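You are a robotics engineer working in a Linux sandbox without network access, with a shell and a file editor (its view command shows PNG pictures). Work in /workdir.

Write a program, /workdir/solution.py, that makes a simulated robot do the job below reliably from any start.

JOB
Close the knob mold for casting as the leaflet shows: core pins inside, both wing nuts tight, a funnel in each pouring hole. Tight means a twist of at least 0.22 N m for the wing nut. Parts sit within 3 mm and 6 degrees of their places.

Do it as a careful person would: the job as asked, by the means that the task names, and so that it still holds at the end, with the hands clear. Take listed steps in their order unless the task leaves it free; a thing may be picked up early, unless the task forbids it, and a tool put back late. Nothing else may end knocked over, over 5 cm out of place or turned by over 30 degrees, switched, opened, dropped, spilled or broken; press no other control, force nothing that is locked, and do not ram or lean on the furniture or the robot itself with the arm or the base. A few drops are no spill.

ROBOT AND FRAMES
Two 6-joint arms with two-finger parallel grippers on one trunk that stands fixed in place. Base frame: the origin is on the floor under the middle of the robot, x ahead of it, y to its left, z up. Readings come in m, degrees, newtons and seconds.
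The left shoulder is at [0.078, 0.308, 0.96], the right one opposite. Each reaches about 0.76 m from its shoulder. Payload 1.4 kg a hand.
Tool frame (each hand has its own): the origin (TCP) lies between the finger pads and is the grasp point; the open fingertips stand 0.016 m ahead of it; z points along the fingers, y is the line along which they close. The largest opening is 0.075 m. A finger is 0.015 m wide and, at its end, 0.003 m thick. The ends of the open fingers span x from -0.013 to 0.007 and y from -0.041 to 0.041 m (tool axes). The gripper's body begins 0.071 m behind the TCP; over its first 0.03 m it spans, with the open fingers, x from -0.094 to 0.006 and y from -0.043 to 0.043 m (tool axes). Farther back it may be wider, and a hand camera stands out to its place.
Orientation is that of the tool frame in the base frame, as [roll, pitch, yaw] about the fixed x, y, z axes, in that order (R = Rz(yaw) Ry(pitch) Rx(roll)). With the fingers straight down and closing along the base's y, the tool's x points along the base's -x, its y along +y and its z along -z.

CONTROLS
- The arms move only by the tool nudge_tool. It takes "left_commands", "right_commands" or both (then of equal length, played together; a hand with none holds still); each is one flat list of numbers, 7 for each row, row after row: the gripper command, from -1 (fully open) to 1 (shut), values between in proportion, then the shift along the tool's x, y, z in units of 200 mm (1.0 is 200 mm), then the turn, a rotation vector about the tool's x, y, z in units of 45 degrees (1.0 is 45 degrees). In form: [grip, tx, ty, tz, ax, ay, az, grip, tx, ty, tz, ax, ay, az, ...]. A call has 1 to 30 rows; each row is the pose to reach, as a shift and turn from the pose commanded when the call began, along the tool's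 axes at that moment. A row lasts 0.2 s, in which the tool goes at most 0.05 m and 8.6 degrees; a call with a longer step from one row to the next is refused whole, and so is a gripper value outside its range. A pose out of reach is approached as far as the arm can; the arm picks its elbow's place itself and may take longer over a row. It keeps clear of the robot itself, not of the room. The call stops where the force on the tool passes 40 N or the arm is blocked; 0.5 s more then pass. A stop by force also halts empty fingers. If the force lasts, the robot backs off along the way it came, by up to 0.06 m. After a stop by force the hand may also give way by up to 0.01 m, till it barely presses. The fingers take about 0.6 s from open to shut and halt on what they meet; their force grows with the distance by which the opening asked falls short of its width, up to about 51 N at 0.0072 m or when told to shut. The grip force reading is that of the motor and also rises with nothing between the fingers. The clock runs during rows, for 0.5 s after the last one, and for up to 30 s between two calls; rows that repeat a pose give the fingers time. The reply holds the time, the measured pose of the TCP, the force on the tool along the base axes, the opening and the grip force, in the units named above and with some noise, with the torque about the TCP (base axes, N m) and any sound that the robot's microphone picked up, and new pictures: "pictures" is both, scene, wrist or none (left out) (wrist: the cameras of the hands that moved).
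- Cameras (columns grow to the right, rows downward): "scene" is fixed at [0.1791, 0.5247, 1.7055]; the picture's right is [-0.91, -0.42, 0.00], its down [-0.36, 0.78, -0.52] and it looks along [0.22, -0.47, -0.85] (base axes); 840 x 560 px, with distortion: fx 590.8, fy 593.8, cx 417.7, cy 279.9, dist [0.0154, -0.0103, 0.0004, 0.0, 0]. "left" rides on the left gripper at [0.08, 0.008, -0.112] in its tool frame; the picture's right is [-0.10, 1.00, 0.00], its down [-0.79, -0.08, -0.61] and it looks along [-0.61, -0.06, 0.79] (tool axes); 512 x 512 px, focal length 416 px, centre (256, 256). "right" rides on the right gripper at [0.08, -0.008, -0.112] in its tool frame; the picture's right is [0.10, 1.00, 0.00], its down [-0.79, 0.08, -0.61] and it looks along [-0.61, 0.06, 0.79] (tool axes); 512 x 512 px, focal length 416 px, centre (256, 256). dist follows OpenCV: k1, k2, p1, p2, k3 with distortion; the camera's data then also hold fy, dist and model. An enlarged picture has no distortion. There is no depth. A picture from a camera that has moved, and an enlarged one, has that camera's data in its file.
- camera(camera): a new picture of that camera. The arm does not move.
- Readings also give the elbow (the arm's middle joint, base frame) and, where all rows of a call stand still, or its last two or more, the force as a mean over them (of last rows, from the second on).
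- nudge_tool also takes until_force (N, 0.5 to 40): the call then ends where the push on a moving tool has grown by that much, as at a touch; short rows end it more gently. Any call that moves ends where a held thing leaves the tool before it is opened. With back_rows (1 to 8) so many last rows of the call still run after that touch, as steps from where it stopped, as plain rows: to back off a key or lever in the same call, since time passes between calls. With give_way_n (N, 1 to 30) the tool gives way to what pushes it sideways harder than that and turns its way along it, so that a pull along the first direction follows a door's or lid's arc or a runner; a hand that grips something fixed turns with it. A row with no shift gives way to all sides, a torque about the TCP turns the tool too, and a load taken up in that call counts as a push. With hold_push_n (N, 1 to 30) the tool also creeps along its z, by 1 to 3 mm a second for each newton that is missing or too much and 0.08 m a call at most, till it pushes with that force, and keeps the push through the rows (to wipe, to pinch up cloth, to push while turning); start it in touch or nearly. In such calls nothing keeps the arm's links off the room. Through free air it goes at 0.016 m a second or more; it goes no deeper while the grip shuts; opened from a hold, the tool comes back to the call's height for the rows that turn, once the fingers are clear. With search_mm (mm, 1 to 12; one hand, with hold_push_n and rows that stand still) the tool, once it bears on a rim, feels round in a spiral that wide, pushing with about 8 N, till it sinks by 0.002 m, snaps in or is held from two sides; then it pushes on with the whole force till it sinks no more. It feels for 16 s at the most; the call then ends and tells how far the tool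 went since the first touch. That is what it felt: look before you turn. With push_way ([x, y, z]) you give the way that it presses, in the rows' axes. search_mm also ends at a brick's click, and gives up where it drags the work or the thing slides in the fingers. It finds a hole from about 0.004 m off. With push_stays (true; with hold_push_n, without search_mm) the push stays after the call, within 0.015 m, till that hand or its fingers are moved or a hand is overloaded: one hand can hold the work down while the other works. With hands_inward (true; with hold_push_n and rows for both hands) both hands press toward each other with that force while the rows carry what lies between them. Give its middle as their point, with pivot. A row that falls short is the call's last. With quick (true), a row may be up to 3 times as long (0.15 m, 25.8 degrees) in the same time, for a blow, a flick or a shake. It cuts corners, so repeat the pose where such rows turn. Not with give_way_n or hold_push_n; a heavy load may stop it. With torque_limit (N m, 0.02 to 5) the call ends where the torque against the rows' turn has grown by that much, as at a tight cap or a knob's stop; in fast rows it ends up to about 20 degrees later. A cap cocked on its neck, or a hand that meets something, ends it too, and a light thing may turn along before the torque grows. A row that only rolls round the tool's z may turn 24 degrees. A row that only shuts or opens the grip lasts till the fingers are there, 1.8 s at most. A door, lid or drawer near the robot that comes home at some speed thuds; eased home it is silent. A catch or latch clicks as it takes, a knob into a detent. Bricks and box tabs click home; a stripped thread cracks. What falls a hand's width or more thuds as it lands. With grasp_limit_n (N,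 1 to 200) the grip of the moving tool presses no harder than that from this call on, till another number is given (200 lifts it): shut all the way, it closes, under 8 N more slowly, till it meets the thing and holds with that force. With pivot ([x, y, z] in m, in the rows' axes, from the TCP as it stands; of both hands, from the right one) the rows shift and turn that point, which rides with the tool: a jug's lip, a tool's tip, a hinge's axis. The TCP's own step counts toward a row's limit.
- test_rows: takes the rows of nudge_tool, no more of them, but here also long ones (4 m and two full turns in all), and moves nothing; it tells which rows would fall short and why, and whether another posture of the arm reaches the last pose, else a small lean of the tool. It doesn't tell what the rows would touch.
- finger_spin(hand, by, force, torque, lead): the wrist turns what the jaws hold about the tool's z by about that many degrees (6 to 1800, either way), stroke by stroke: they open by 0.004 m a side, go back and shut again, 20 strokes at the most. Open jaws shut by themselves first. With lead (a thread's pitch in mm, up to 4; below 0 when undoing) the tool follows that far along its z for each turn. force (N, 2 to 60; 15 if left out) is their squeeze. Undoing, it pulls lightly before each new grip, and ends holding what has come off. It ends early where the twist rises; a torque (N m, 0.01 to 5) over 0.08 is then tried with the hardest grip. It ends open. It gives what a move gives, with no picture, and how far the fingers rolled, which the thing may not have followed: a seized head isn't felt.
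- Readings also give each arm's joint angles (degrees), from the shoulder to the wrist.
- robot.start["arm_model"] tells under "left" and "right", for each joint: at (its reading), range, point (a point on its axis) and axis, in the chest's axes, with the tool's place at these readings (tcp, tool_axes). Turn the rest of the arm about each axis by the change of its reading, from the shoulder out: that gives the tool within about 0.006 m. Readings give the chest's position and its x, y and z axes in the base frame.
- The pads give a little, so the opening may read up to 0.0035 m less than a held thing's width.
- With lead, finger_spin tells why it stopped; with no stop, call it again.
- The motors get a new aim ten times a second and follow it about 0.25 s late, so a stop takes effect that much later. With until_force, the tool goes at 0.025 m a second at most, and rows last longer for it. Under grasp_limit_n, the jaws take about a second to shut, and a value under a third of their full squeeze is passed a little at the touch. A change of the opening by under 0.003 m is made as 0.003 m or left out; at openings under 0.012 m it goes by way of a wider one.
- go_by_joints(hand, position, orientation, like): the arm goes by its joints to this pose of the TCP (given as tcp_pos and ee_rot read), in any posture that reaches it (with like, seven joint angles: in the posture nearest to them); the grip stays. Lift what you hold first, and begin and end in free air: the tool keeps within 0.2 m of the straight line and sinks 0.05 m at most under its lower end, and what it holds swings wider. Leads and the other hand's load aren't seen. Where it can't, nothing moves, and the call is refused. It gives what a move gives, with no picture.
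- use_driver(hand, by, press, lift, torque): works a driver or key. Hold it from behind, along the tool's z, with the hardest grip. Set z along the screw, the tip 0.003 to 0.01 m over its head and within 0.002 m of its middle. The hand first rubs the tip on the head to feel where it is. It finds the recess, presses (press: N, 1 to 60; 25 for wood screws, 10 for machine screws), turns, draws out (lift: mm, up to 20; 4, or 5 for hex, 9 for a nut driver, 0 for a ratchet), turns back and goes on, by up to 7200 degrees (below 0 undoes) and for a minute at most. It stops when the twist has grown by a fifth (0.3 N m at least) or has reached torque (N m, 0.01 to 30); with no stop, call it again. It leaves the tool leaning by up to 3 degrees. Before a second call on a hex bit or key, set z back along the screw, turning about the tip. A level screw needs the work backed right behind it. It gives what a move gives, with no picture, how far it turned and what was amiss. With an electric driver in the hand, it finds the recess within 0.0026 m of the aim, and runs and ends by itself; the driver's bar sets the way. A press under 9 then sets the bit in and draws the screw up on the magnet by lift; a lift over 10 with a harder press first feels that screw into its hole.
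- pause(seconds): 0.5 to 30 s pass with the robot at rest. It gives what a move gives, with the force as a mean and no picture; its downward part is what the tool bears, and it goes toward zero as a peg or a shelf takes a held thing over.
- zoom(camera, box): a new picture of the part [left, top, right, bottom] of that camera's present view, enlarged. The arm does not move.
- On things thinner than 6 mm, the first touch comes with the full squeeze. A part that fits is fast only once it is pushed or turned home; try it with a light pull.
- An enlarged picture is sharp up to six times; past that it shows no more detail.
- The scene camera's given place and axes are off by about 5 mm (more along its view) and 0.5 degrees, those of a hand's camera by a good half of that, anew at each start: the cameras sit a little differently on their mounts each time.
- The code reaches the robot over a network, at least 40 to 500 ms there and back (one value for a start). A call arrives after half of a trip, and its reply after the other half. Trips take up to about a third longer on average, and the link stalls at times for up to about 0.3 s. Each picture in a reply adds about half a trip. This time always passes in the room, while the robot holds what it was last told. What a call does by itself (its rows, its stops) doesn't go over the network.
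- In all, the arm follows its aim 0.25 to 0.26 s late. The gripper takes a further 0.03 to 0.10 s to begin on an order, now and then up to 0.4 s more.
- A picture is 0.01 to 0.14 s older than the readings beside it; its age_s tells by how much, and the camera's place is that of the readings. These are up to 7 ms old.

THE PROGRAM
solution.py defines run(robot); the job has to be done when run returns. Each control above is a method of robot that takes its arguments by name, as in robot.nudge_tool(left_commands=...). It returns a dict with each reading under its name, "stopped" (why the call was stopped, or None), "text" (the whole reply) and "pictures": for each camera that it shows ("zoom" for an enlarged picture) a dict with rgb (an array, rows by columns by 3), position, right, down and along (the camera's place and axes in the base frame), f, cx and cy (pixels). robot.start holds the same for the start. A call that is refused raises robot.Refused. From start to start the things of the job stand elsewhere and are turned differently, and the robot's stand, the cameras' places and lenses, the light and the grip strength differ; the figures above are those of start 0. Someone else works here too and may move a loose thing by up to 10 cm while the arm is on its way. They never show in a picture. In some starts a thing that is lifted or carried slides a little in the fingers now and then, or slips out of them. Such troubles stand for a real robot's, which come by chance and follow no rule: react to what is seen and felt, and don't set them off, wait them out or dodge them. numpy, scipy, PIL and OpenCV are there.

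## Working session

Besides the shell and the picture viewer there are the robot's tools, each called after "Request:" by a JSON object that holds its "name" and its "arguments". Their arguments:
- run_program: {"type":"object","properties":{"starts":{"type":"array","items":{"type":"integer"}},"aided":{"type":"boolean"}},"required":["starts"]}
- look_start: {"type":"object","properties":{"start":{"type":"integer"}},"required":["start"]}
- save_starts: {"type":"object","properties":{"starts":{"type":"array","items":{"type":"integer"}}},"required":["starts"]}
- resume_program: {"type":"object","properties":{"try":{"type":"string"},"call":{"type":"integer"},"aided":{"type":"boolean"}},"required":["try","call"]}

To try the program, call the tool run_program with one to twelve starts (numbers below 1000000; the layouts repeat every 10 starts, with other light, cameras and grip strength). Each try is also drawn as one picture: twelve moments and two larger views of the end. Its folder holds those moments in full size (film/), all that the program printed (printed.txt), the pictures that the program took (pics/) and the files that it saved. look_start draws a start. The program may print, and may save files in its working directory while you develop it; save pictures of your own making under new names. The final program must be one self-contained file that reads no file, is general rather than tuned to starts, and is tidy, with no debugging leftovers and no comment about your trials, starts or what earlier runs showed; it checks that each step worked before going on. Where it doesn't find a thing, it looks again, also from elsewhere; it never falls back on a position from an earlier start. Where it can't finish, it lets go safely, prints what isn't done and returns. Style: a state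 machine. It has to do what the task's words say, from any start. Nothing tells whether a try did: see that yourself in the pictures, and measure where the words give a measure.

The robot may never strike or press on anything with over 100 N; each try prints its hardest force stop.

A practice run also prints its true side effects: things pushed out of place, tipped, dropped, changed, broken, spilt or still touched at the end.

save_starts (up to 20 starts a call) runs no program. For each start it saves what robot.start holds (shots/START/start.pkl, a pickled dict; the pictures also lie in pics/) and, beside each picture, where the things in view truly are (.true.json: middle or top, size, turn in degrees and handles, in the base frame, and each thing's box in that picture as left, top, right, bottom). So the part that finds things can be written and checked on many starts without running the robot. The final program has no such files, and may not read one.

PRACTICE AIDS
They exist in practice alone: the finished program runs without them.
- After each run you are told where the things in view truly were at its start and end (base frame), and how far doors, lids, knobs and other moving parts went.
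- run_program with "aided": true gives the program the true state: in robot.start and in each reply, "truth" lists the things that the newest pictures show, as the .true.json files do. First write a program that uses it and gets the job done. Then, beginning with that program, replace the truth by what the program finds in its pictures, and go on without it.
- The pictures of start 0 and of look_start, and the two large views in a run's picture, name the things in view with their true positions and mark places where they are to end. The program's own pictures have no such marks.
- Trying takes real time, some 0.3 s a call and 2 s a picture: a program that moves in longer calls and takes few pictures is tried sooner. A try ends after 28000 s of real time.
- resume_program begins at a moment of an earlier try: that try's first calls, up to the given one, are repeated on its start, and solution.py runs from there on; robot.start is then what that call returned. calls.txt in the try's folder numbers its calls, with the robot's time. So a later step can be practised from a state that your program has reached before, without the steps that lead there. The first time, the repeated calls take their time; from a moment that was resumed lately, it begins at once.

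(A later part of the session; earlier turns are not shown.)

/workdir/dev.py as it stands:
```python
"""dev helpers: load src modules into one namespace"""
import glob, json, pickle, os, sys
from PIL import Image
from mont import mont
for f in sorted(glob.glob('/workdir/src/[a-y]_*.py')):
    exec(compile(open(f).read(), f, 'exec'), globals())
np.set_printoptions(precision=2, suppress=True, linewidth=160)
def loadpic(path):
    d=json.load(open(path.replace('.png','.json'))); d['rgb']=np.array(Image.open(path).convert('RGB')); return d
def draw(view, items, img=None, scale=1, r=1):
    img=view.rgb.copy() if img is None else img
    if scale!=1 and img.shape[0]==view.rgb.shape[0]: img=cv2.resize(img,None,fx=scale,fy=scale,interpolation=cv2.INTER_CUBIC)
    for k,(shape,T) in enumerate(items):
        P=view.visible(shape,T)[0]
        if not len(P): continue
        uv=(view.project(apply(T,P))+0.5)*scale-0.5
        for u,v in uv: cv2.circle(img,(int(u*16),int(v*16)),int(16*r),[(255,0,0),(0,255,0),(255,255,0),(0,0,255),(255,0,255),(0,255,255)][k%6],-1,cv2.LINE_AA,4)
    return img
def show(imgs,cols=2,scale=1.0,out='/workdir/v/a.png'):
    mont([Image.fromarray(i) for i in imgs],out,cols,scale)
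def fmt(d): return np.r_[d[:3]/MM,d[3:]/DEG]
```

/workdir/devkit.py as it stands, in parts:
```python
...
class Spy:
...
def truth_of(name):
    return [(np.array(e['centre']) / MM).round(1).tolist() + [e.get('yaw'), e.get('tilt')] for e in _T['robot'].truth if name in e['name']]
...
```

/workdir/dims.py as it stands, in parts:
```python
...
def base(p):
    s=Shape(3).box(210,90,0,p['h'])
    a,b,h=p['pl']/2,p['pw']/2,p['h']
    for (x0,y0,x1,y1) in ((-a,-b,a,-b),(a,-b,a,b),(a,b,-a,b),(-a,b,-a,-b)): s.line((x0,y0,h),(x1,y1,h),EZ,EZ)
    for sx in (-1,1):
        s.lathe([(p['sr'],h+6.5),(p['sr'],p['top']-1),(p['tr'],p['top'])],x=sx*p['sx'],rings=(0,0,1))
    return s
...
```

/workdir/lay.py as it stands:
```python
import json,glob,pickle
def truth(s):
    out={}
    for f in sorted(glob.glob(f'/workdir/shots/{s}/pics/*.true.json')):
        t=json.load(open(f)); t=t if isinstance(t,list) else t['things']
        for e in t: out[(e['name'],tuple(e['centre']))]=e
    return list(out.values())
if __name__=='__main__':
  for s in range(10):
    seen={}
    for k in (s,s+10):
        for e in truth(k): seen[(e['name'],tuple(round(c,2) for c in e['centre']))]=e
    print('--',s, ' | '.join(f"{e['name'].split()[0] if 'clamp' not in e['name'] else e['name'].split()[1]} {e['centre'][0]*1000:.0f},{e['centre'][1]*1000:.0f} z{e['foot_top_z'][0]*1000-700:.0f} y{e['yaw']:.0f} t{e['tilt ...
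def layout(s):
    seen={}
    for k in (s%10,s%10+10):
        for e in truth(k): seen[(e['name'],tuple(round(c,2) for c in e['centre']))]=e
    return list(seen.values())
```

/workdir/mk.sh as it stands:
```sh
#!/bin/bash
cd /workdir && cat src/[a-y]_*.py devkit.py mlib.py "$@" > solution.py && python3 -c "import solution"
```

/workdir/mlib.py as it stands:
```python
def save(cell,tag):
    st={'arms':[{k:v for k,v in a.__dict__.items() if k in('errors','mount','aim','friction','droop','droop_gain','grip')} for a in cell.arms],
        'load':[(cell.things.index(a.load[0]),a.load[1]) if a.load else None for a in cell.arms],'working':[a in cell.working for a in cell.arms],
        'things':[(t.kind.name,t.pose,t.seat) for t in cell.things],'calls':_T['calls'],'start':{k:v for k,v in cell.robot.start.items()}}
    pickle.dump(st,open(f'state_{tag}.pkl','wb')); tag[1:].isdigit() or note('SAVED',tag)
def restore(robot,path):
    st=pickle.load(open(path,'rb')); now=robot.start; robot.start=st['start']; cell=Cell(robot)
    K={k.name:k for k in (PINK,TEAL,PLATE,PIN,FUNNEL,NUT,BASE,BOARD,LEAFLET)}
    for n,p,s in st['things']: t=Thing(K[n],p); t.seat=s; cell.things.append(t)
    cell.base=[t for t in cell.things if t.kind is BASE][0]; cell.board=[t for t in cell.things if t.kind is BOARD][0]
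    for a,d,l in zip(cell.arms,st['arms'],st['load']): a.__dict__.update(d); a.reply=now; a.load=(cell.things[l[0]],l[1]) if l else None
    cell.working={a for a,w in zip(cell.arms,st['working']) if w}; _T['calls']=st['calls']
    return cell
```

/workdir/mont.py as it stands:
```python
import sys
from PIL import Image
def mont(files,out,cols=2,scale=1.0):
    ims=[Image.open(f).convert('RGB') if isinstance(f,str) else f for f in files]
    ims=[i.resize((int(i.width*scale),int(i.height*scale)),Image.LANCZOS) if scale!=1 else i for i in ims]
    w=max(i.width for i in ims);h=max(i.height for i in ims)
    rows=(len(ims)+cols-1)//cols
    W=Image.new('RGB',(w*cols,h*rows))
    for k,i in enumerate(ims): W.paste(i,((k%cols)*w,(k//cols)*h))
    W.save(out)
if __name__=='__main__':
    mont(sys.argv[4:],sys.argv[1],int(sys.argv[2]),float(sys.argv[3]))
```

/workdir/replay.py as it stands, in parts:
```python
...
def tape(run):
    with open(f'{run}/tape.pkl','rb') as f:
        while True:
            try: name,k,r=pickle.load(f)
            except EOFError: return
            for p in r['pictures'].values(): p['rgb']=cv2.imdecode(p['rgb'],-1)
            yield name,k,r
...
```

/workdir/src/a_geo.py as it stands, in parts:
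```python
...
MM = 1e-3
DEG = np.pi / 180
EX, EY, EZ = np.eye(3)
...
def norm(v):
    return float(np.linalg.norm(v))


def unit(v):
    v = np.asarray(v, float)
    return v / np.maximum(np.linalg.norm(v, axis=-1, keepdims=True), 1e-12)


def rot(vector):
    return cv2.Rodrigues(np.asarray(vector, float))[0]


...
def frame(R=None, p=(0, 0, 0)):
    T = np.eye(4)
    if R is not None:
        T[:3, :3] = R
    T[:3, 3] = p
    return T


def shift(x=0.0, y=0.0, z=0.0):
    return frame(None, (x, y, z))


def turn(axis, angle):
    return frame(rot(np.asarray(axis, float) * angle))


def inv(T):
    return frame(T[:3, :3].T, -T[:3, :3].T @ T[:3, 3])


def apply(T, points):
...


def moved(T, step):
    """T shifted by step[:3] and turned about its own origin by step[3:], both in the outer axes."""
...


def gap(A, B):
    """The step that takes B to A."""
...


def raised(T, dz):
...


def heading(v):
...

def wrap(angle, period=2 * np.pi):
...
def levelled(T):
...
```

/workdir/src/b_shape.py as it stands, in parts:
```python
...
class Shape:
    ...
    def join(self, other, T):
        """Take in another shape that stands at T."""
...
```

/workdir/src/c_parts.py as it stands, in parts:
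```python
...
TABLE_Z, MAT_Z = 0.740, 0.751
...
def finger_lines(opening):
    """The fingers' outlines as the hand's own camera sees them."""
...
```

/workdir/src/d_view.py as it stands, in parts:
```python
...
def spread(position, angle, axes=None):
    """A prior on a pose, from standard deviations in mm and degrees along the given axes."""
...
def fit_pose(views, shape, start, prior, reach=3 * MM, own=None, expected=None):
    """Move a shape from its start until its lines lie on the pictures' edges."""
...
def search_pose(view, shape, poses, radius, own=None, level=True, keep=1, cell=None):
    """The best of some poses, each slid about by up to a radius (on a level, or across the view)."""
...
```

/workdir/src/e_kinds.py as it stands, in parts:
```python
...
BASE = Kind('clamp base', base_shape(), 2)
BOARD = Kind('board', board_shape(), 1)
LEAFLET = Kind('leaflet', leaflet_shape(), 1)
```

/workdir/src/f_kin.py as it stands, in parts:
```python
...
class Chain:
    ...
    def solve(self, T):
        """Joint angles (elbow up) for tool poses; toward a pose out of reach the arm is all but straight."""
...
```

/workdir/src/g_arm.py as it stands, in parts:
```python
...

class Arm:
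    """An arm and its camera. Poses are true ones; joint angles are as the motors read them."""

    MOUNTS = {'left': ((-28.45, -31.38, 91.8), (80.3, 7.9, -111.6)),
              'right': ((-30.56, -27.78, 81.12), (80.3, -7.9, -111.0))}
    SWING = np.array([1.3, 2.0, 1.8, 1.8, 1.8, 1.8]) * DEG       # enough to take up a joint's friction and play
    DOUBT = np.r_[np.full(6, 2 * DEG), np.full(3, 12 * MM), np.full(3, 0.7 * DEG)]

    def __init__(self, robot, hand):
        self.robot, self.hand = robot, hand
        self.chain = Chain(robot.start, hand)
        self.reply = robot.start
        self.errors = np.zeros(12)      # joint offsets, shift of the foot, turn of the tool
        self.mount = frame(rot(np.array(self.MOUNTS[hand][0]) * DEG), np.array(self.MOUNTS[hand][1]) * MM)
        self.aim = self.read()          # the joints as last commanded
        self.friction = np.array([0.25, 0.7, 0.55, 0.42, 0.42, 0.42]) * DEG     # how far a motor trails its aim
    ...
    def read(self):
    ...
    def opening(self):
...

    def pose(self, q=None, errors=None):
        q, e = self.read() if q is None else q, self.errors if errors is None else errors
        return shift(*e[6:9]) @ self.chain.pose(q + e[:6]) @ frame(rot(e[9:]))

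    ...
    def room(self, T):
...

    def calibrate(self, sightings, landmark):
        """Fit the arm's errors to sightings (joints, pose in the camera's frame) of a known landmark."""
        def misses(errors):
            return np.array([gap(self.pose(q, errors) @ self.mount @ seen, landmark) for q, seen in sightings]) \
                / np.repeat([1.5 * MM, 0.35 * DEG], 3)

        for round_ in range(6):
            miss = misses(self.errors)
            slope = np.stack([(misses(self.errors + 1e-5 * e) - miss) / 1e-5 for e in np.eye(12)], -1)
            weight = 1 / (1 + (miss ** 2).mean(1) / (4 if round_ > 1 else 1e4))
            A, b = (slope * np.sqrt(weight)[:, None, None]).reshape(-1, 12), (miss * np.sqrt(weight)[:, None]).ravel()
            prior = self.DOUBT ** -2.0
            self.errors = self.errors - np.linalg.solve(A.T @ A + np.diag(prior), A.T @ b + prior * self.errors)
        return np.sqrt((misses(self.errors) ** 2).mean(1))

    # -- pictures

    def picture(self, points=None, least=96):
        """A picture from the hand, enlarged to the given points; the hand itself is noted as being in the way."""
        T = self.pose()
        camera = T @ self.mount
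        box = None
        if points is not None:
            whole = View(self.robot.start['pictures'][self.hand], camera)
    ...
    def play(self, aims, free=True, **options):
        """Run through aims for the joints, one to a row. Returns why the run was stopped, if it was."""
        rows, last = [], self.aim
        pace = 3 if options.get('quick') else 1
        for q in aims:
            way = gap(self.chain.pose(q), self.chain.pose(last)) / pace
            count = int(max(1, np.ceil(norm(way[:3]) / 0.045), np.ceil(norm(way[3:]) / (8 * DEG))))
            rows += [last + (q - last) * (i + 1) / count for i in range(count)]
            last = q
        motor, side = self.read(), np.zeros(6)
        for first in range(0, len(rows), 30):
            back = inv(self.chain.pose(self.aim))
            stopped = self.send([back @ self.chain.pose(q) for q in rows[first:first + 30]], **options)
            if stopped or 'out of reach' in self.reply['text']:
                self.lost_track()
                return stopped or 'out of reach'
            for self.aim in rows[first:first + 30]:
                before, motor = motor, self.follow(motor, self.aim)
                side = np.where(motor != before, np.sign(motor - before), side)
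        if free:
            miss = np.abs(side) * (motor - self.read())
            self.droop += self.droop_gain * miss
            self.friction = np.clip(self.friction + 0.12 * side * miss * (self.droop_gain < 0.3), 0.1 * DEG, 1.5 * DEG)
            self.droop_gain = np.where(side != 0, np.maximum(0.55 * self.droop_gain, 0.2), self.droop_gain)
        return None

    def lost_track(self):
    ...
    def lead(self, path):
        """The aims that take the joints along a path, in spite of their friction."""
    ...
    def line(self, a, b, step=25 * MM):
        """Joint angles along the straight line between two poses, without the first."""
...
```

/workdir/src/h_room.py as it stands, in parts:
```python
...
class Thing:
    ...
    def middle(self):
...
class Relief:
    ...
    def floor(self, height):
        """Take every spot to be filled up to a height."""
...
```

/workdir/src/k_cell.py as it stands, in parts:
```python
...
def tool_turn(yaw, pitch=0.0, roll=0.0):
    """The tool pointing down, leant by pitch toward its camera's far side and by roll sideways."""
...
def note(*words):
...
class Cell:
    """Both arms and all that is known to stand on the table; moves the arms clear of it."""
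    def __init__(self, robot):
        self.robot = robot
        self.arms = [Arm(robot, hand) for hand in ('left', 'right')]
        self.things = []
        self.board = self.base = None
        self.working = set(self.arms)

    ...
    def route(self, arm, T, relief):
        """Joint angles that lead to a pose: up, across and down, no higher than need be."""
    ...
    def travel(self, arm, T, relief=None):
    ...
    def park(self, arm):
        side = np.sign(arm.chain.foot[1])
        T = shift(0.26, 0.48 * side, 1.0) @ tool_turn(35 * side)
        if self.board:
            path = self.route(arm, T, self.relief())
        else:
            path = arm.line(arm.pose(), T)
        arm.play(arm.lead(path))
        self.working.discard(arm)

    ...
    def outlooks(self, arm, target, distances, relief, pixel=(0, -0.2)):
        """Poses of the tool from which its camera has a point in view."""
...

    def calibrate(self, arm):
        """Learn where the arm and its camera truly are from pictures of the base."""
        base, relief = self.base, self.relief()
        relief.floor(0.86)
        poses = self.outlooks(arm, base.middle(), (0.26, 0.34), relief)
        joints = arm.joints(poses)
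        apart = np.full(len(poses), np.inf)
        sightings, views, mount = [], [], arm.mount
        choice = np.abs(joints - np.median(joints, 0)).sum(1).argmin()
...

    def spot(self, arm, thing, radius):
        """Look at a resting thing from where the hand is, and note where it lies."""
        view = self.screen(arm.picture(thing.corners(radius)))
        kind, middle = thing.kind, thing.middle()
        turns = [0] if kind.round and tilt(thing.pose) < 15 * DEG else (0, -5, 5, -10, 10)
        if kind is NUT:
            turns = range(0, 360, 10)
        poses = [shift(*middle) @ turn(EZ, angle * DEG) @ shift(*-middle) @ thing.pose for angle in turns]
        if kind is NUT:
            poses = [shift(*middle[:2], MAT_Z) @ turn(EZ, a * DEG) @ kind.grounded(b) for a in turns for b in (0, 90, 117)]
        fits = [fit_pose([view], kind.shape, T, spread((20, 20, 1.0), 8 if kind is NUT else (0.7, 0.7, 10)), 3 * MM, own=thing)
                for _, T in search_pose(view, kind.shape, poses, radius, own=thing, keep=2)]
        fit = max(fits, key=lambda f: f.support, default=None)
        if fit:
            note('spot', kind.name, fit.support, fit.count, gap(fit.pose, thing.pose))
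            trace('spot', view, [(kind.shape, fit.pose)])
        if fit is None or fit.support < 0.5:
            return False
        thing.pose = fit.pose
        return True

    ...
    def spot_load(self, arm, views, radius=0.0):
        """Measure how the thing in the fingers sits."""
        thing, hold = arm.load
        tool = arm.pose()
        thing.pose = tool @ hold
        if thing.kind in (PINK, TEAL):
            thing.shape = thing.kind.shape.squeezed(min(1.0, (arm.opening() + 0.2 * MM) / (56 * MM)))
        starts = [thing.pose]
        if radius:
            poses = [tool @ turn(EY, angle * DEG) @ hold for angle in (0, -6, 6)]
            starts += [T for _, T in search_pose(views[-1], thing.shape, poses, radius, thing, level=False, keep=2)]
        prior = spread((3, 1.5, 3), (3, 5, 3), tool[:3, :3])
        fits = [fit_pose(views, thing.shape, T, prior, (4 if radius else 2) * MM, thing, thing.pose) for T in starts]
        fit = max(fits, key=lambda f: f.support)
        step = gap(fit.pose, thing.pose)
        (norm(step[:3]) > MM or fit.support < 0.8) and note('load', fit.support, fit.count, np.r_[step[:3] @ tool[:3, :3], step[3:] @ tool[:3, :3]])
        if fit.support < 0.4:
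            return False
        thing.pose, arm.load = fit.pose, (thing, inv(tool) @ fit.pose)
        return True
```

View /workdir/v/a.png

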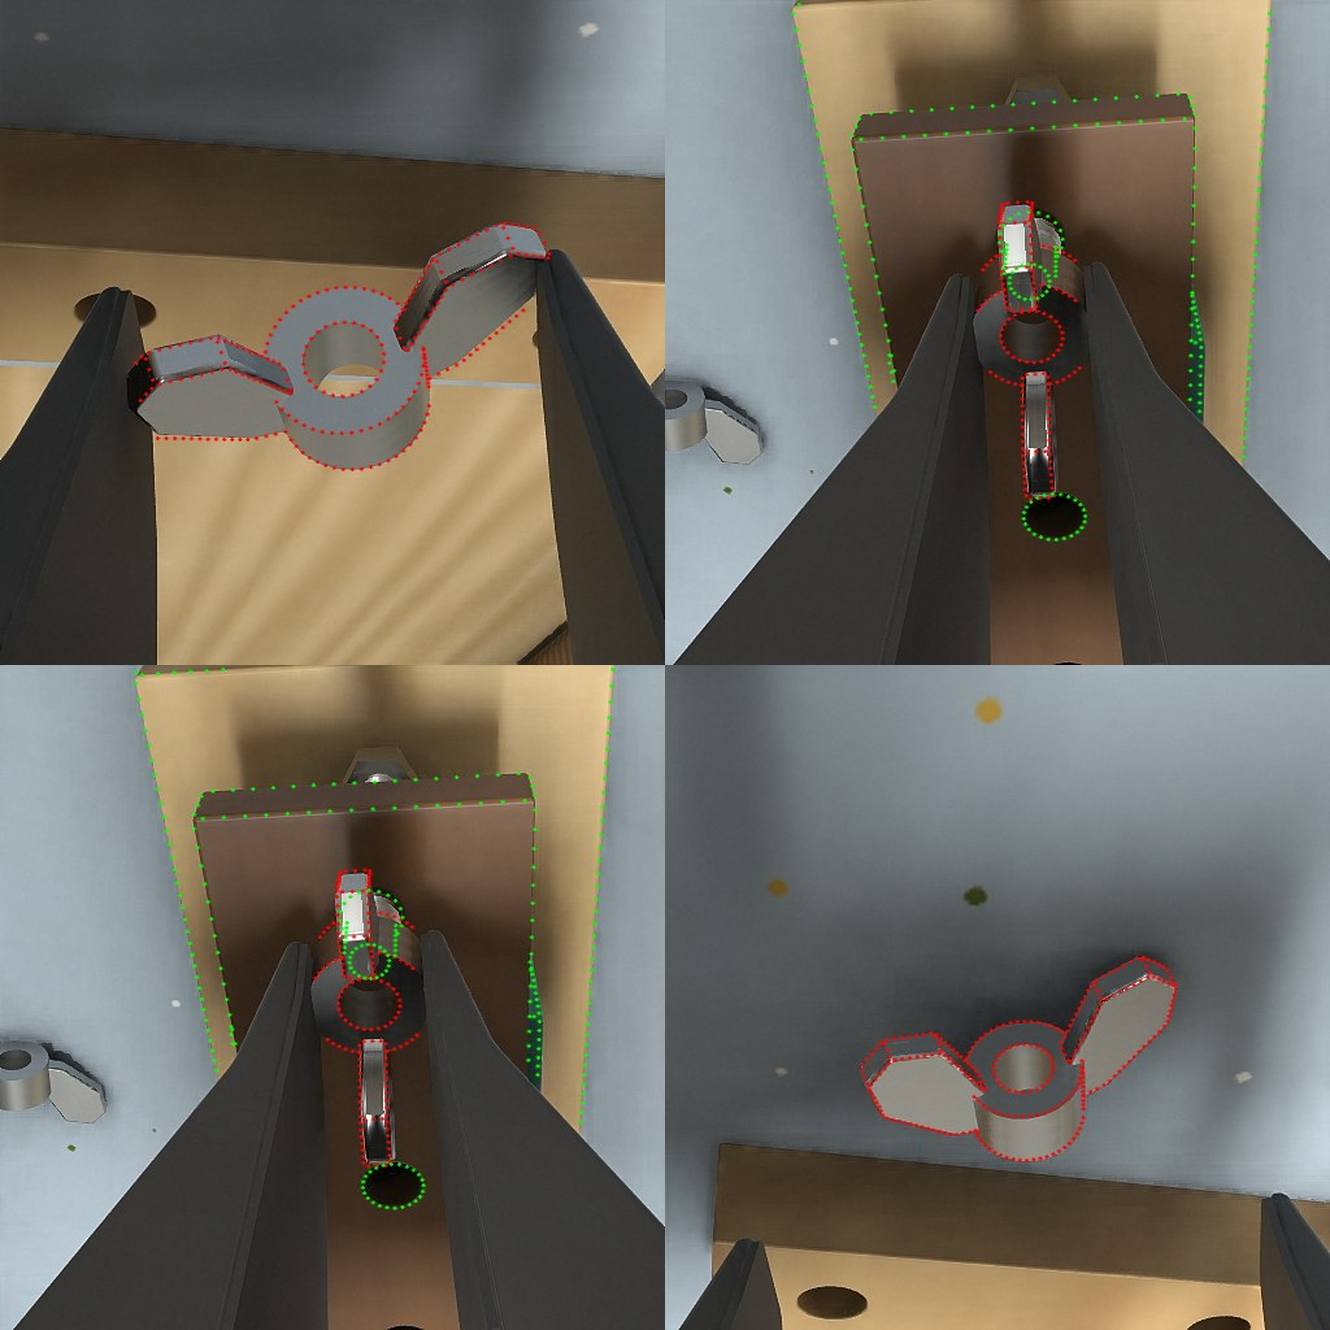

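```bash
cd /workdir && cat runs/*/log.txt 2>/dev/null | grep -o '<[a-z_]*>.*' | sed 's/[-0-9.]\+/N/g' | cut -c1-260 | sort | uniq -c | sort -rn | head -30; cat > t.py <<'E'
from dev import *
import replay
for i,(n,k,r) in enumerate(replay.tape('runs/025_start27')):
    if i in (0,): print([ (a,type(b).__name__) for a,b in r.items()])
    if n=='zoom' and i<10: p=r['pictures']['zoom']; print(k,p['rgb'].shape,{a:b for a,b in p.items() if a!='rgb'})
    if i>10: break
for s in range(20):
    st=pickle.load(open(f'shots/{s}/start.pkl','rb')); p=st['pictures']['scene']; print(s,np.round(p['position'],2),np.round(p['along'],2),round(p['f']),p['rgb'].shape,st['chest position'],np.round(st['chest axes'][0],2))
E
python3 t.py
```

```text
     41 <nudge_tool> {} head pan, tilt: [N, N]
      6 <nudge_tool> {} None right hand out of reach, approached as far as the arm can: row N (row N: joint N at its end (N is at the shoulder); short by N m and N degrees)
      2 <nudge_tool> {} right hand out of reach, approached as far as the arm can: row N (row N: joint N at its end (N is at the shoulder); short by N m and N degrees)
      2 <nudge_tool> {} left hand out of reach, approached as far as the arm can: row N (row N: joint N at its end (N is at the shoulder); short by N m and N degrees)
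      1 <nudge_tool> {} stopped in row N (left hand): the held thing left the tool; the commanded pose is now the measured one stopped in row N (left hand): the held thing left the tool; the commanded pose is now the measured one
      1 <nudge_tool> {} None right hand out of reach, approached as far as the arm can: row N (row N: joint N, N at its end (N is at the shoulder); short by N m and N degrees)
      1 <nudge_tool> {} None heard: thud
      1 <nudge_tool> {'until_force': N} stopped in row N (left hand): the force on the tool changed by as much as was asked; the commanded pose now lies on the row's line, as far along as the tool got stopped in row N (left hand): the force on the tool changed by as m
      1 <nudge_tool> {'hold_push_n': N, 'search_mm': N, 'push_way': [N, N, N]} the left tool went since the first touch: [N, N, N]
      1 <finger_spin> {'hand': 'left', 'by': N, 'lead': N} fingers rolled: N / strokes: N / stopped: the grip shut on nothing
[('stopped', 'NoneType'), ('text', 'str'), ('clock', 'float'), ('left_tcp_pos', 'list'), ('left_ee_rot', 'list'), ('left_ft_force', 'list'), ('left_wrist_torque', 'list'), ('left_opening', 'float'), ('left_finger_force', 'float'), ('left_joint angles', 'list'), ('left_elbow', 'list'), ('right_tcp_pos', 'list'), ('right_ee_rot', 'list'), ('right_ft_force', 'list'), ('right_wrist_torque', 'list'), ('right_opening', 'float'), ('right_finger_force', 'float'), ('right_joint angles', 'list'), ('right_elbow', 'list'), ('chest position', 'list'), ('chest axes', 'list'), ('head pan, tilt', 'list'), ('taken', 'str'), ('truth', 'list'), ('pictures', 'dict'), ('arm_model', 'dict')]
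{'camera': 'left', 'box': [137, 16, 357, 236]} (512, 512, 3) {'position': array([ 0.25, -0.01,  0.88]), 'right': array([0.97, 0.26, 0.01]), 'down': array([ 0.07, -0.3 ,  0.95]), 'along': array([ 0.25, -0.92, -0.31]), 'f': 967.6, 'cx': 276.9, 'cy': 558.5, 'age_s': 0.044}
0 [0.18 0.52 1.71] [ 0.22 -0.47 -0.85] 591 (560, 840, 3) [-0.0, -0.0001, 0.96] [1. 0. 0.]
1 [-0.14  1.54  1.48] [ 0.36 -0.87 -0.34] 754 (560, 840, 3) [0.0001, -0.0, 0.96] [1. 0. 0.]
2 [0.36 0.92 1.16] [ 0.08 -0.94 -0.33] 746 (560, 840, 3) [0.0001, 0.0001, 0.9602] [1. 0. 0.]
3 [0.2  0.94 1.07] [ 0.16 -0.96 -0.24] 735 (560, 840, 3) [-0.0, 0.0001, 0.9599] [1. 0. 0.]
4 [-0.23  1.54  1.28] [ 0.37 -0.9  -0.23] 754 (560, 840, 3) [-0.0, -0.0001, 0.96] [1. 0. 0.]
5 [0.16 0.87 1.08] [ 0.31 -0.92 -0.24] 754 (560, 840, 3) [0.0001, -0.0, 0.96] [1. 0. 0.]
6 [0.04 0.95 1.1 ] [ 0.43 -0.86 -0.27] 754 (560, 840, 3) [0.0001, -0.0, 0.9602] [1. 0. 0.]
7 [0.12 0.08 1.8 ] [ 0.19  0.01 -0.98] 643 (560, 840, 3) [0.0001, 0.0001, 0.9598] [1. 0. 0.]
8 [-0.21  0.8   1.24] [ 0.6  -0.67 -0.44] 703 (560, 840, 3) [-0.0, 0.0, 0.9598] [1. 0. 0.]
9 [0.15 1.22 1.14] [ 0.22 -0.95 -0.23] 754 (560, 840, 3) [-0.0, 0.0, 0.9602] [1. 0. 0.]
10 [0.16 0.84 1.2 ] [ 0.31 -0.89 -0.33] 754 (560, 840, 3) [0.0001, -0.0, 0.96] [1. 0. 0.]
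11 [0.21 0.95 1.1 ] [ 0.25 -0.95 -0.19] 754 (560, 840, 3) [-0.0002, 0.0, 0.96] [1. 0. 0.]
12 [0.04 0.84 1.08] [ 0.5  -0.83 -0.24] 754 (560, 840, 3) [-0.0001, 0.0, 0.96] [1. 0. 0.]
13 [0.06 0.87 1.19] [ 0.34 -0.84 -0.41] 720 (560, 840, 3) [0.0002, 0.0001, 0.96] [1. 0. 0.]
14 [-0.36  0.97  1.31] [ 0.58 -0.75 -0.32] 754 (560, 840, 3) [0.0001, -0.0, 0.96] [1. 0. 0.]
15 [0.26 0.88 1.14] [ 0.2  -0.93 -0.32] 745 (560, 840, 3) [-0.0, 0.0, 0.9601] [1. 0. 0.]
16 [0.14 1.   1.07] [ 0.31 -0.92 -0.24] 754 (560, 840, 3) [0.0001, -0.0, 0.9599] [1. 0. 0.]
17 [-0.06  0.06  2.12] [ 0.28  0.01 -0.96] 754 (560, 840, 3) [-0.0002, -0.0001, 0.9599] [1. 0. 0.]
18 [-0.1   0.95  1.16] [ 0.51 -0.79 -0.34] 754 (560, 840, 3) [0.0002, -0.0001, 0.96] [1. 0. 0.]
19 [0.06 0.87 1.16] [ 0.32 -0.89 -0.33] 754 (560, 840, 3) [-0.0002, 0.0001, 0.9601] [1. 0. 0.]
```

```bash
cd /workdir && cat > t.py <<'E'
from dev import *
import lay
for s in range(10):
    L=lay.layout(s); b=np.array([e for e in L if 'board' in e['name']][0]['centre'])
    st=pickle.load(open(f'shots/{s}/start.pkl','rb'))
    print(s,(b[:2]*1000).round(),st['left_tcp_pos'],st['right_tcp_pos'])
    print('    ',' | '.join(f"{e['name'].split()[-1 if 'mold half' not in e['name'] else 0]} {(e['centre'][0]-b[0])*1000:.0f},{(e['centre'][1]-b[1])*1000:.0f} y{e.get('yaw'):.0f} t{e.get('tilt')}" for e in sorted(L,key=lambda e:e['name']) if 'board' not in e['name']))
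mont([Image.open(f'shots/{s}/pics/000_{c}.png') for s,c in ((1,'left'),(3,'right'),(5,'left'),(6,'right'),(8,'left'),(9,'right'))],'v/a.png',3,0.8)
E
python3 t.py
```

```text
0 [535.  35.] [0.2821, 0.4277, 0.9687] [0.2991, -0.1486, 1.0105]
     base -10,0 y-90 t0 | plate 100,-190 y-90 t0 | pin -158,95 y-135 t0 | pin 88,-18 y-171 t0 | pink -148,-67 y-30 t0 | funnel -121,-239 y139 t0 | funnel -167,-312 y20 t0 | teal 131,238 y137 t0 | nut -134,23 y171 t90 | nut 37,141 y177 t90
1 [535.  35.] [0.2923, 0.4168, 0.9711] [0.2967, -0.256, 0.9732]
     base -10,0 y-90 t0 | plate 100,-190 y-90 t0 | pin 108,94 y164 t0 | pin 25,204 y-106 t0 | pink -131,-34 y25 t0 | funnel -172,-330 y123 t0 | funnel 3,-321 y-127 t0 | teal 130,10 y-144 t0 | nut -133,-270 y-90 t90 | nut -151,57 y-4 t90
2 [535.  85.] [0.2948, 0.1559, 0.9731] [0.3003, -0.1438, 1.0255]
     base -10,0 y-90 t0 | plate 100,-190 y-90 t0 | pin -28,205 y-55 t0 | pin -152,-99 y-57 t0 | pink -124,259 y24 t0 | funnel -172,15 y158 t0 | funnel 33,-261 y-63 t0 | teal 106,-9 y-86 t0 | nut -146,-157 y-121 t90 | nut -155,-224 y-114 t90
3 [435.  85.] [0.3054, 0.1325, 0.9731] [0.2948, -0.1571, 0.999]
     base -10,0 y-90 t0 | plate 100,-190 y-90 t0 | pin -120,-8 y-64 t0 | pin -126,-67 y14 t0 | pink -127,302 y-128 t0 | funnel 37,-261 y168 t0 | funnel -103,-350 y-27 t70 | teal 61,233 y50 t0 | nut -112,69 y-154 t90 | nut 175,-16 y-59 t0
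4 [485.  35.] [0.2731, 0.4491, 1.0059] [0.2889, -0.1672, 1.0312]
     base -10,0 y-90 t0 | plate 100,-190 y-90 t0 | pin 72,295 y20 t0 | pin -66,276 y-153 t0 | pink 23,205 y98 t0 | funnel -105,-323 y-21 t0 | funnel -91,-63 y-61 t0 | teal 146,179 y-88 t0 | nut -141,13 y87 t90 | nut 85,-32 y-40 t90
5 [535.  35.] [0.3143, 0.1112, 0.974] [0.3378, -0.2036, 0.9731]
     base -10,0 y-90 t0 | plate 100,-190 y-90 t0 | pin -139,-103 y50 t0 | pin -129,-66 y-24 t0 | pink -147,79 y0 t0 | funnel -141,-280 y-17 t0 | funnel -96,-3 y-125 t0 | teal -80,280 y-128 t0 | nut 113,-58 y28 t90 | nut -170,-6 y-24 t109
6 [435. 185.] [0.3161, 0.239, 1.0286] [0.2677, -0.0583, 0.9727]
     base -10,0 y-90 t0 | plate 100,-190 y-90 t0 | pin 95,298 y121 t0 | pin 19,316 y146 t0 | pink 23,203 y126 t0 | funnel 9,-248 y97 t0 | funnel -25,-320 y-102 t0 | teal 138,60 y73 t0 | nut -106,-31 y-79 t90 | nut -168,24 y25 t81
7 [385.  85.] [0.3026, 0.1416, 0.9749] [0.3193, -0.0951, 0.9728]Traceback (most recent call last):
  File "/workdir/t.py", line 7, in <module>
    print('    ',' | '.join(f"{e['name'].split()[-1 if 'mold half' not in e['name'] else 0]} {(e['centre'][0]-b[0])*1000:.0f},{(e['centre'][1]-b[1])*1000:.0f} y{e.get('yaw'):.0f} t{e.get('tilt')}" for e in sorted(L,key=lambda e:e['name']) if 'board' not in e['name']))
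                 ~~~~~~~~~~^^^^^^^^^^^^^^^^^^^^^^^^^^^^^^^^^^^^^^^^^^^^^^^^^^^^^^^^^^^^^^^^^^^^^^^^^^^^^^^^^^^^^^^^^^^^^^^^^^^^^^^^^^^^^^^^^^^^^^^^^^^^^^^^^^^^^^^^^^^^^^^^^^^^^^^^^^^^^^^^^^^^^^^^^^^^^^^^^^^^^^^^^^^^^^^^^^^^^^^^^^^^^^^^^^^^^^^^^^^^^^^^^^^^^^^^^^^^^^^^
  File "/workdir/t.py", line 7, in <genexpr>
    print('    ',' | '.join(f"{e['name'].split()[-1 if 'mold half' not in e['name'] else 0]} {(e['centre'][0]-b[0])*1000:.0f},{(e['centre'][1]-b[1])*1000:.0f} y{e.get('yaw'):.0f} t{e.get('tilt')}" for e in sorted(L,key=lambda e:e['name']) if 'board' not in e['name']))
                                                                                                                                                                ^^^^^^^^^^^^^^^^^^
TypeError: unsupported format string passed to NoneType.__format__
```

```bash
cd /workdir
python3 - <<'E'
import re
p='src/g_arm.py'; s=open(p).read()
a=s.index("    def calibrate(self, sightings, landmark):"); b=s.index("    # -- pictures")
s=s[:a]+s[b:]
s=s.replace("    DOUBT = np.r_[np.full(6, 2 * DEG), np.full(3, 12 * MM), np.full(3, 0.7 * DEG)]\n","")
s=s.replace('''    def pose(self, q=None, errors=None):
        q, e = self.read() if q is None else q, self.errors if errors is None else errors
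''','''    def pose(self, q=None):
        q, e = self.read() if q is None else q, self.errors
''')
s=s.replace('''class Arm:
''','''class Setback(Exception):
    """A step did not work out."""


class Arm:
''')
s=s.replace('''                self.lost_track()
                return stopped or 'out of reach'
''','''                self.lost_track()
                if self.load and 'left the tool' in (stopped or ''):
                    raise Setback(f'the {self.load[0].kind.name} slipped out of the fingers')
                return stopped or 'out of reach'
''')
s+='''

def calibrate(arms, sightings, landmark):
    """Fit the arms' errors and a level landmark's place to sightings (arm, joints, pose in the camera's frame).

    Returns the landmark's pose and how badly each sighting fits."""
    doubt = np.r_[np.tile(np.r_[np.full(6, 2 * DEG), 5 * MM, 5 * MM, 12 * MM, np.full(3, 0.7 * DEG)], len(arms)), 1, 1, 1]

    def misses(x):
        for arm, errors in zip(arms, x[:-3].reshape(-1, 12)):
            arm.errors = errors
        place = moved(landmark, np.r_[x[-3:-1], 0, 0, 0, x[-1]])
        return np.array([gap(arm.pose(q) @ arm.mount @ seen, place) for arm, q, seen in sightings]) \\
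            / np.repeat([1.5 * MM, 0.35 * DEG], 3)

    x = np.r_[np.concatenate([arm.errors for arm in arms]), 0, 0, 0]
    for tolerance in (1e4, 1e4, 4, 4, 4):
        miss = misses(x)
        slope = np.stack([(misses(x + 1e-5 * e) - miss) / 1e-5 for e in np.eye(len(x))], -1)
        weight = (1 + (miss ** 2).mean(1) / tolerance) ** -0.5
        A, b = (slope * weight[:, None, None]).reshape(-1, len(x)), (miss * weight[:, None]).ravel()
        x = x - np.linalg.solve(A.T @ A + np.diag(doubt ** -2.0), A.T @ b + x / doubt ** 2)
    return moved(landmark, np.r_[x[-3:-1], 0, 0, 0, x[-1]]), np.sqrt((misses(x) ** 2).mean(1))
'''
open(p,'w').write(s)

p='src/k_cell.py'; s=open(p).read()
a=s.index("    def calibrate(self, arm):"); b=s.index("    def spot(self, arm, thing, radius):")
s=s[:a]+'''    def sight_base(self, view, starts, radius):
        """The base's pose as one picture has it, or None."""
        found = search_pose(view, BASE.shape, starts, radius, level=False, keep=4)
        fit = max((fit_pose([view], BASE.shape, T, spread(15, 4), 6 * MM) for _, T in found),
                  key=lambda f: f.support * min(f.count, 250), default=None)
        note('sight', fit and (round(fit.support, 2), fit.count))
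        return fit.pose if fit and fit.support > 0.55 and fit.count > 120 else None

    def place_board(self, T):
        """Note where the board lies, and keep clear of the leaflet that leans behind it."""
        self.board.pose = frame(rot(EZ * wrap(heading(T[:3, 0]), np.pi)), (*T[:2, 3], MAT_Z))
        self.leaflet.pose = self.board.pose @ shift(0.205, 0, TABLE_Z - MAT_Z)

    def find_base(self, arm, y):
        """Look for the base from high above the table's front edge."""
        for other in self.arms:
            other.play(other.lead(other.line(other.pose(), raised(other.pose(), max(0.0, 1.03 - other.pose()[2, 3])))))
        self.travel(arm, shift(0.31, y, 1.05) @ tool_turn(0, -10))
        view = arm.picture()
        starts = [shift(x, y + dy, MAT_Z) @ turn(EZ, yaw * DEG) for x in np.arange(0.32, 0.64, 0.07)
                  for dy in np.arange(-0.21, 0.22, 0.07) for yaw in range(0, 180, 10)]
        T = self.sight_base(view, starts, 0.045)
        if T is None:
            return False
        self.sightings = [(arm, arm.read(), inv(view.pose) @ T)]
        self.base.pose, _ = calibrate(self.arms, self.sightings, frame(levelled(T)[:3, :3], (*T[:2, 3], MAT_Z)))
        self.place_board(self.base.pose @ turn(EZ, np.pi / 2))
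        return True

    def learn(self, arm):
        """Learn where an arm and its camera truly are from pictures of the base."""
        relief = self.relief()
        relief.floor(0.86)
        poses = self.outlooks(arm, self.base.middle(), (0.26, 0.34), relief)
        joints = arm.joints(poses)
        apart = np.full(len(poses), np.inf)
        views, mount, good = [], arm.mount, 0
        choice = np.abs(joints - np.median(joints, 0)).sum(1).argmin()
        while len(views) < 11 and good < 7:
            apart = np.minimum(apart, np.linalg.norm((joints - joints[choice]) * (2, 2, 1.5, 1, 1, 0.6), axis=1))
            self.travel(arm, poses[choice], relief)
            views.append(self.picture(arm))
            turns = [self.base.pose @ turn(EZ, angle * DEG) for angle in range(-8, 9, 2)]
            T = self.sight_base(arm.unscreened(views[-1]), turns, 0.05 if good < 2 else 0.025)
            if T is not None:
                self.sightings.append((arm, arm.read(), inv(views[-1].pose) @ T))
                self.base.pose, misses = calibrate(self.arms, self.sightings, self.base.pose)
                good = sum(miss < 2 and by is arm for miss, (by, _, _) in zip(misses, self.sightings))
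            choice = apart.argmax()
        for view in views:
            view.pose, view.screens = mount, []
        fit = fit_pose(views, finger_lines(arm.opening()), np.eye(4), spread(3, 0.3), 6 * MM)
        arm.mount = shift(*-fit.pose[:3, 3]) @ mount
        self.base.pose, misses = calibrate(self.arms, self.sightings, self.base.pose)
        note(arm.hand, 'mount', fit.support, gap(fit.pose, np.eye(4)), (arm.errors[:6] / DEG).round(1).tolist(), arm.errors[6:], misses.round(1).tolist())
        return good >= 4

    def overlook(self, target, relief, distance=0.3, avoid=()):
        """Bring a camera over a point, as steeply as may be but not from the directions to avoid; returns its arm."""
        options = []
        for arm in self.arms:
            poses = self.outlooks(arm, target, (distance,), relief)
            rays = unit((poses @ arm.mount)[:, :3, 3] - target)
            cost = np.arccos(rays[:, 2]) + 0.3 * np.arccos(-poses[:, 2, 2]) + 0.15 * (arm not in self.working) \\
                + 0.05 * np.abs(arm.joints(poses) - arm.read()).sum(1) + 2 * np.maximum(20 * DEG - arm.room(poses), 0)
            for eye in avoid:
                cost += 2 * np.maximum(35 * DEG - np.arccos(np.clip(rays @ unit(eye - target), -1, 1)), 0)
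            if len(poses):
                options.append((cost.min(), arm, poses[cost.argmin()]))
        if not options:
            return None
        _, arm, T = min(options, key=lambda option: option[0])
        self.travel(arm, T, relief)
        return arm

'''+s[b:]
s=s.replace('''        self.things = []
        self.board = self.base = None
''','''        self.base, self.board, self.leaflet = (Thing(kind, shift(0.45, 0.1, MAT_Z)) for kind in (BASE, BOARD, LEAFLET))
        self.things = [self.base, self.board, self.leaflet]
        self.place_board(self.board.pose)
        self.sightings = []
''')
s=s.replace('''        if self.board:
            path = self.route(arm, T, self.relief())
        else:
            path = arm.line(arm.pose(), T)
        arm.play(arm.lead(path))
''','''        arm.play(arm.lead(self.route(arm, T, self.relief())))
''')
s=s.replace("views.append(self.picture(arm))","views.append(arm.picture())").replace("arm.unscreened(views[-1])","views[-1]")
open(p,'w').write(s)
p='mlib.py'; s=open(p).read()
s=s.replace("cell=Cell(robot)\n","cell=globals().get('Job',globals().get('Bench',Cell))(robot); cell.things=[]\n").replace("    for a,d,l in zip","    cell.leaflet=[t for t in cell.things if t.kind is LEAFLET][0]\n    for a,d,l in zip")
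open(p,'w').write(s)
E
cat > m8.py <<'E'
def run(robot):
    robot=Spy(robot); cell=Cell(robot)
    for arm,y in ((cell.arms[0],0.1),(cell.arms[1],0.0)):
        if cell.find_base(arm,y): break
    note('base',cell.base.pose[:3,3].round(3).tolist(),heading(cell.base.pose[:3,0])/DEG,truth_of('base'))
    for arm in cell.arms: cell.learn(arm)
    note('base',cell.base.pose[:3,3].round(4).tolist(),heading(cell.base.pose[:3,0])/DEG,truth_of('base'))
    cell.place_board(cell.base.pose@turn(EZ,np.pi/2)); rel=cell.relief(); rel.floor(0.84)
    for y,x in ((-.27,-.09),(-.27,.09),(-.09,.09),(-.09,-.09),(.09,-.09),(.09,.09),(.27,.09),(.27,-.09)):
        p=apply(cell.board.pose,(x,y,0)); arm=cell.overlook(p,rel); v=arm.picture(); note('sweep',arm.hand,np.arccos(unit(v.pose[:3,3]-p)[2])/DEG)
    save(cell,'cal')
E
./mk.sh m8.py
```

```text
(no output)
```

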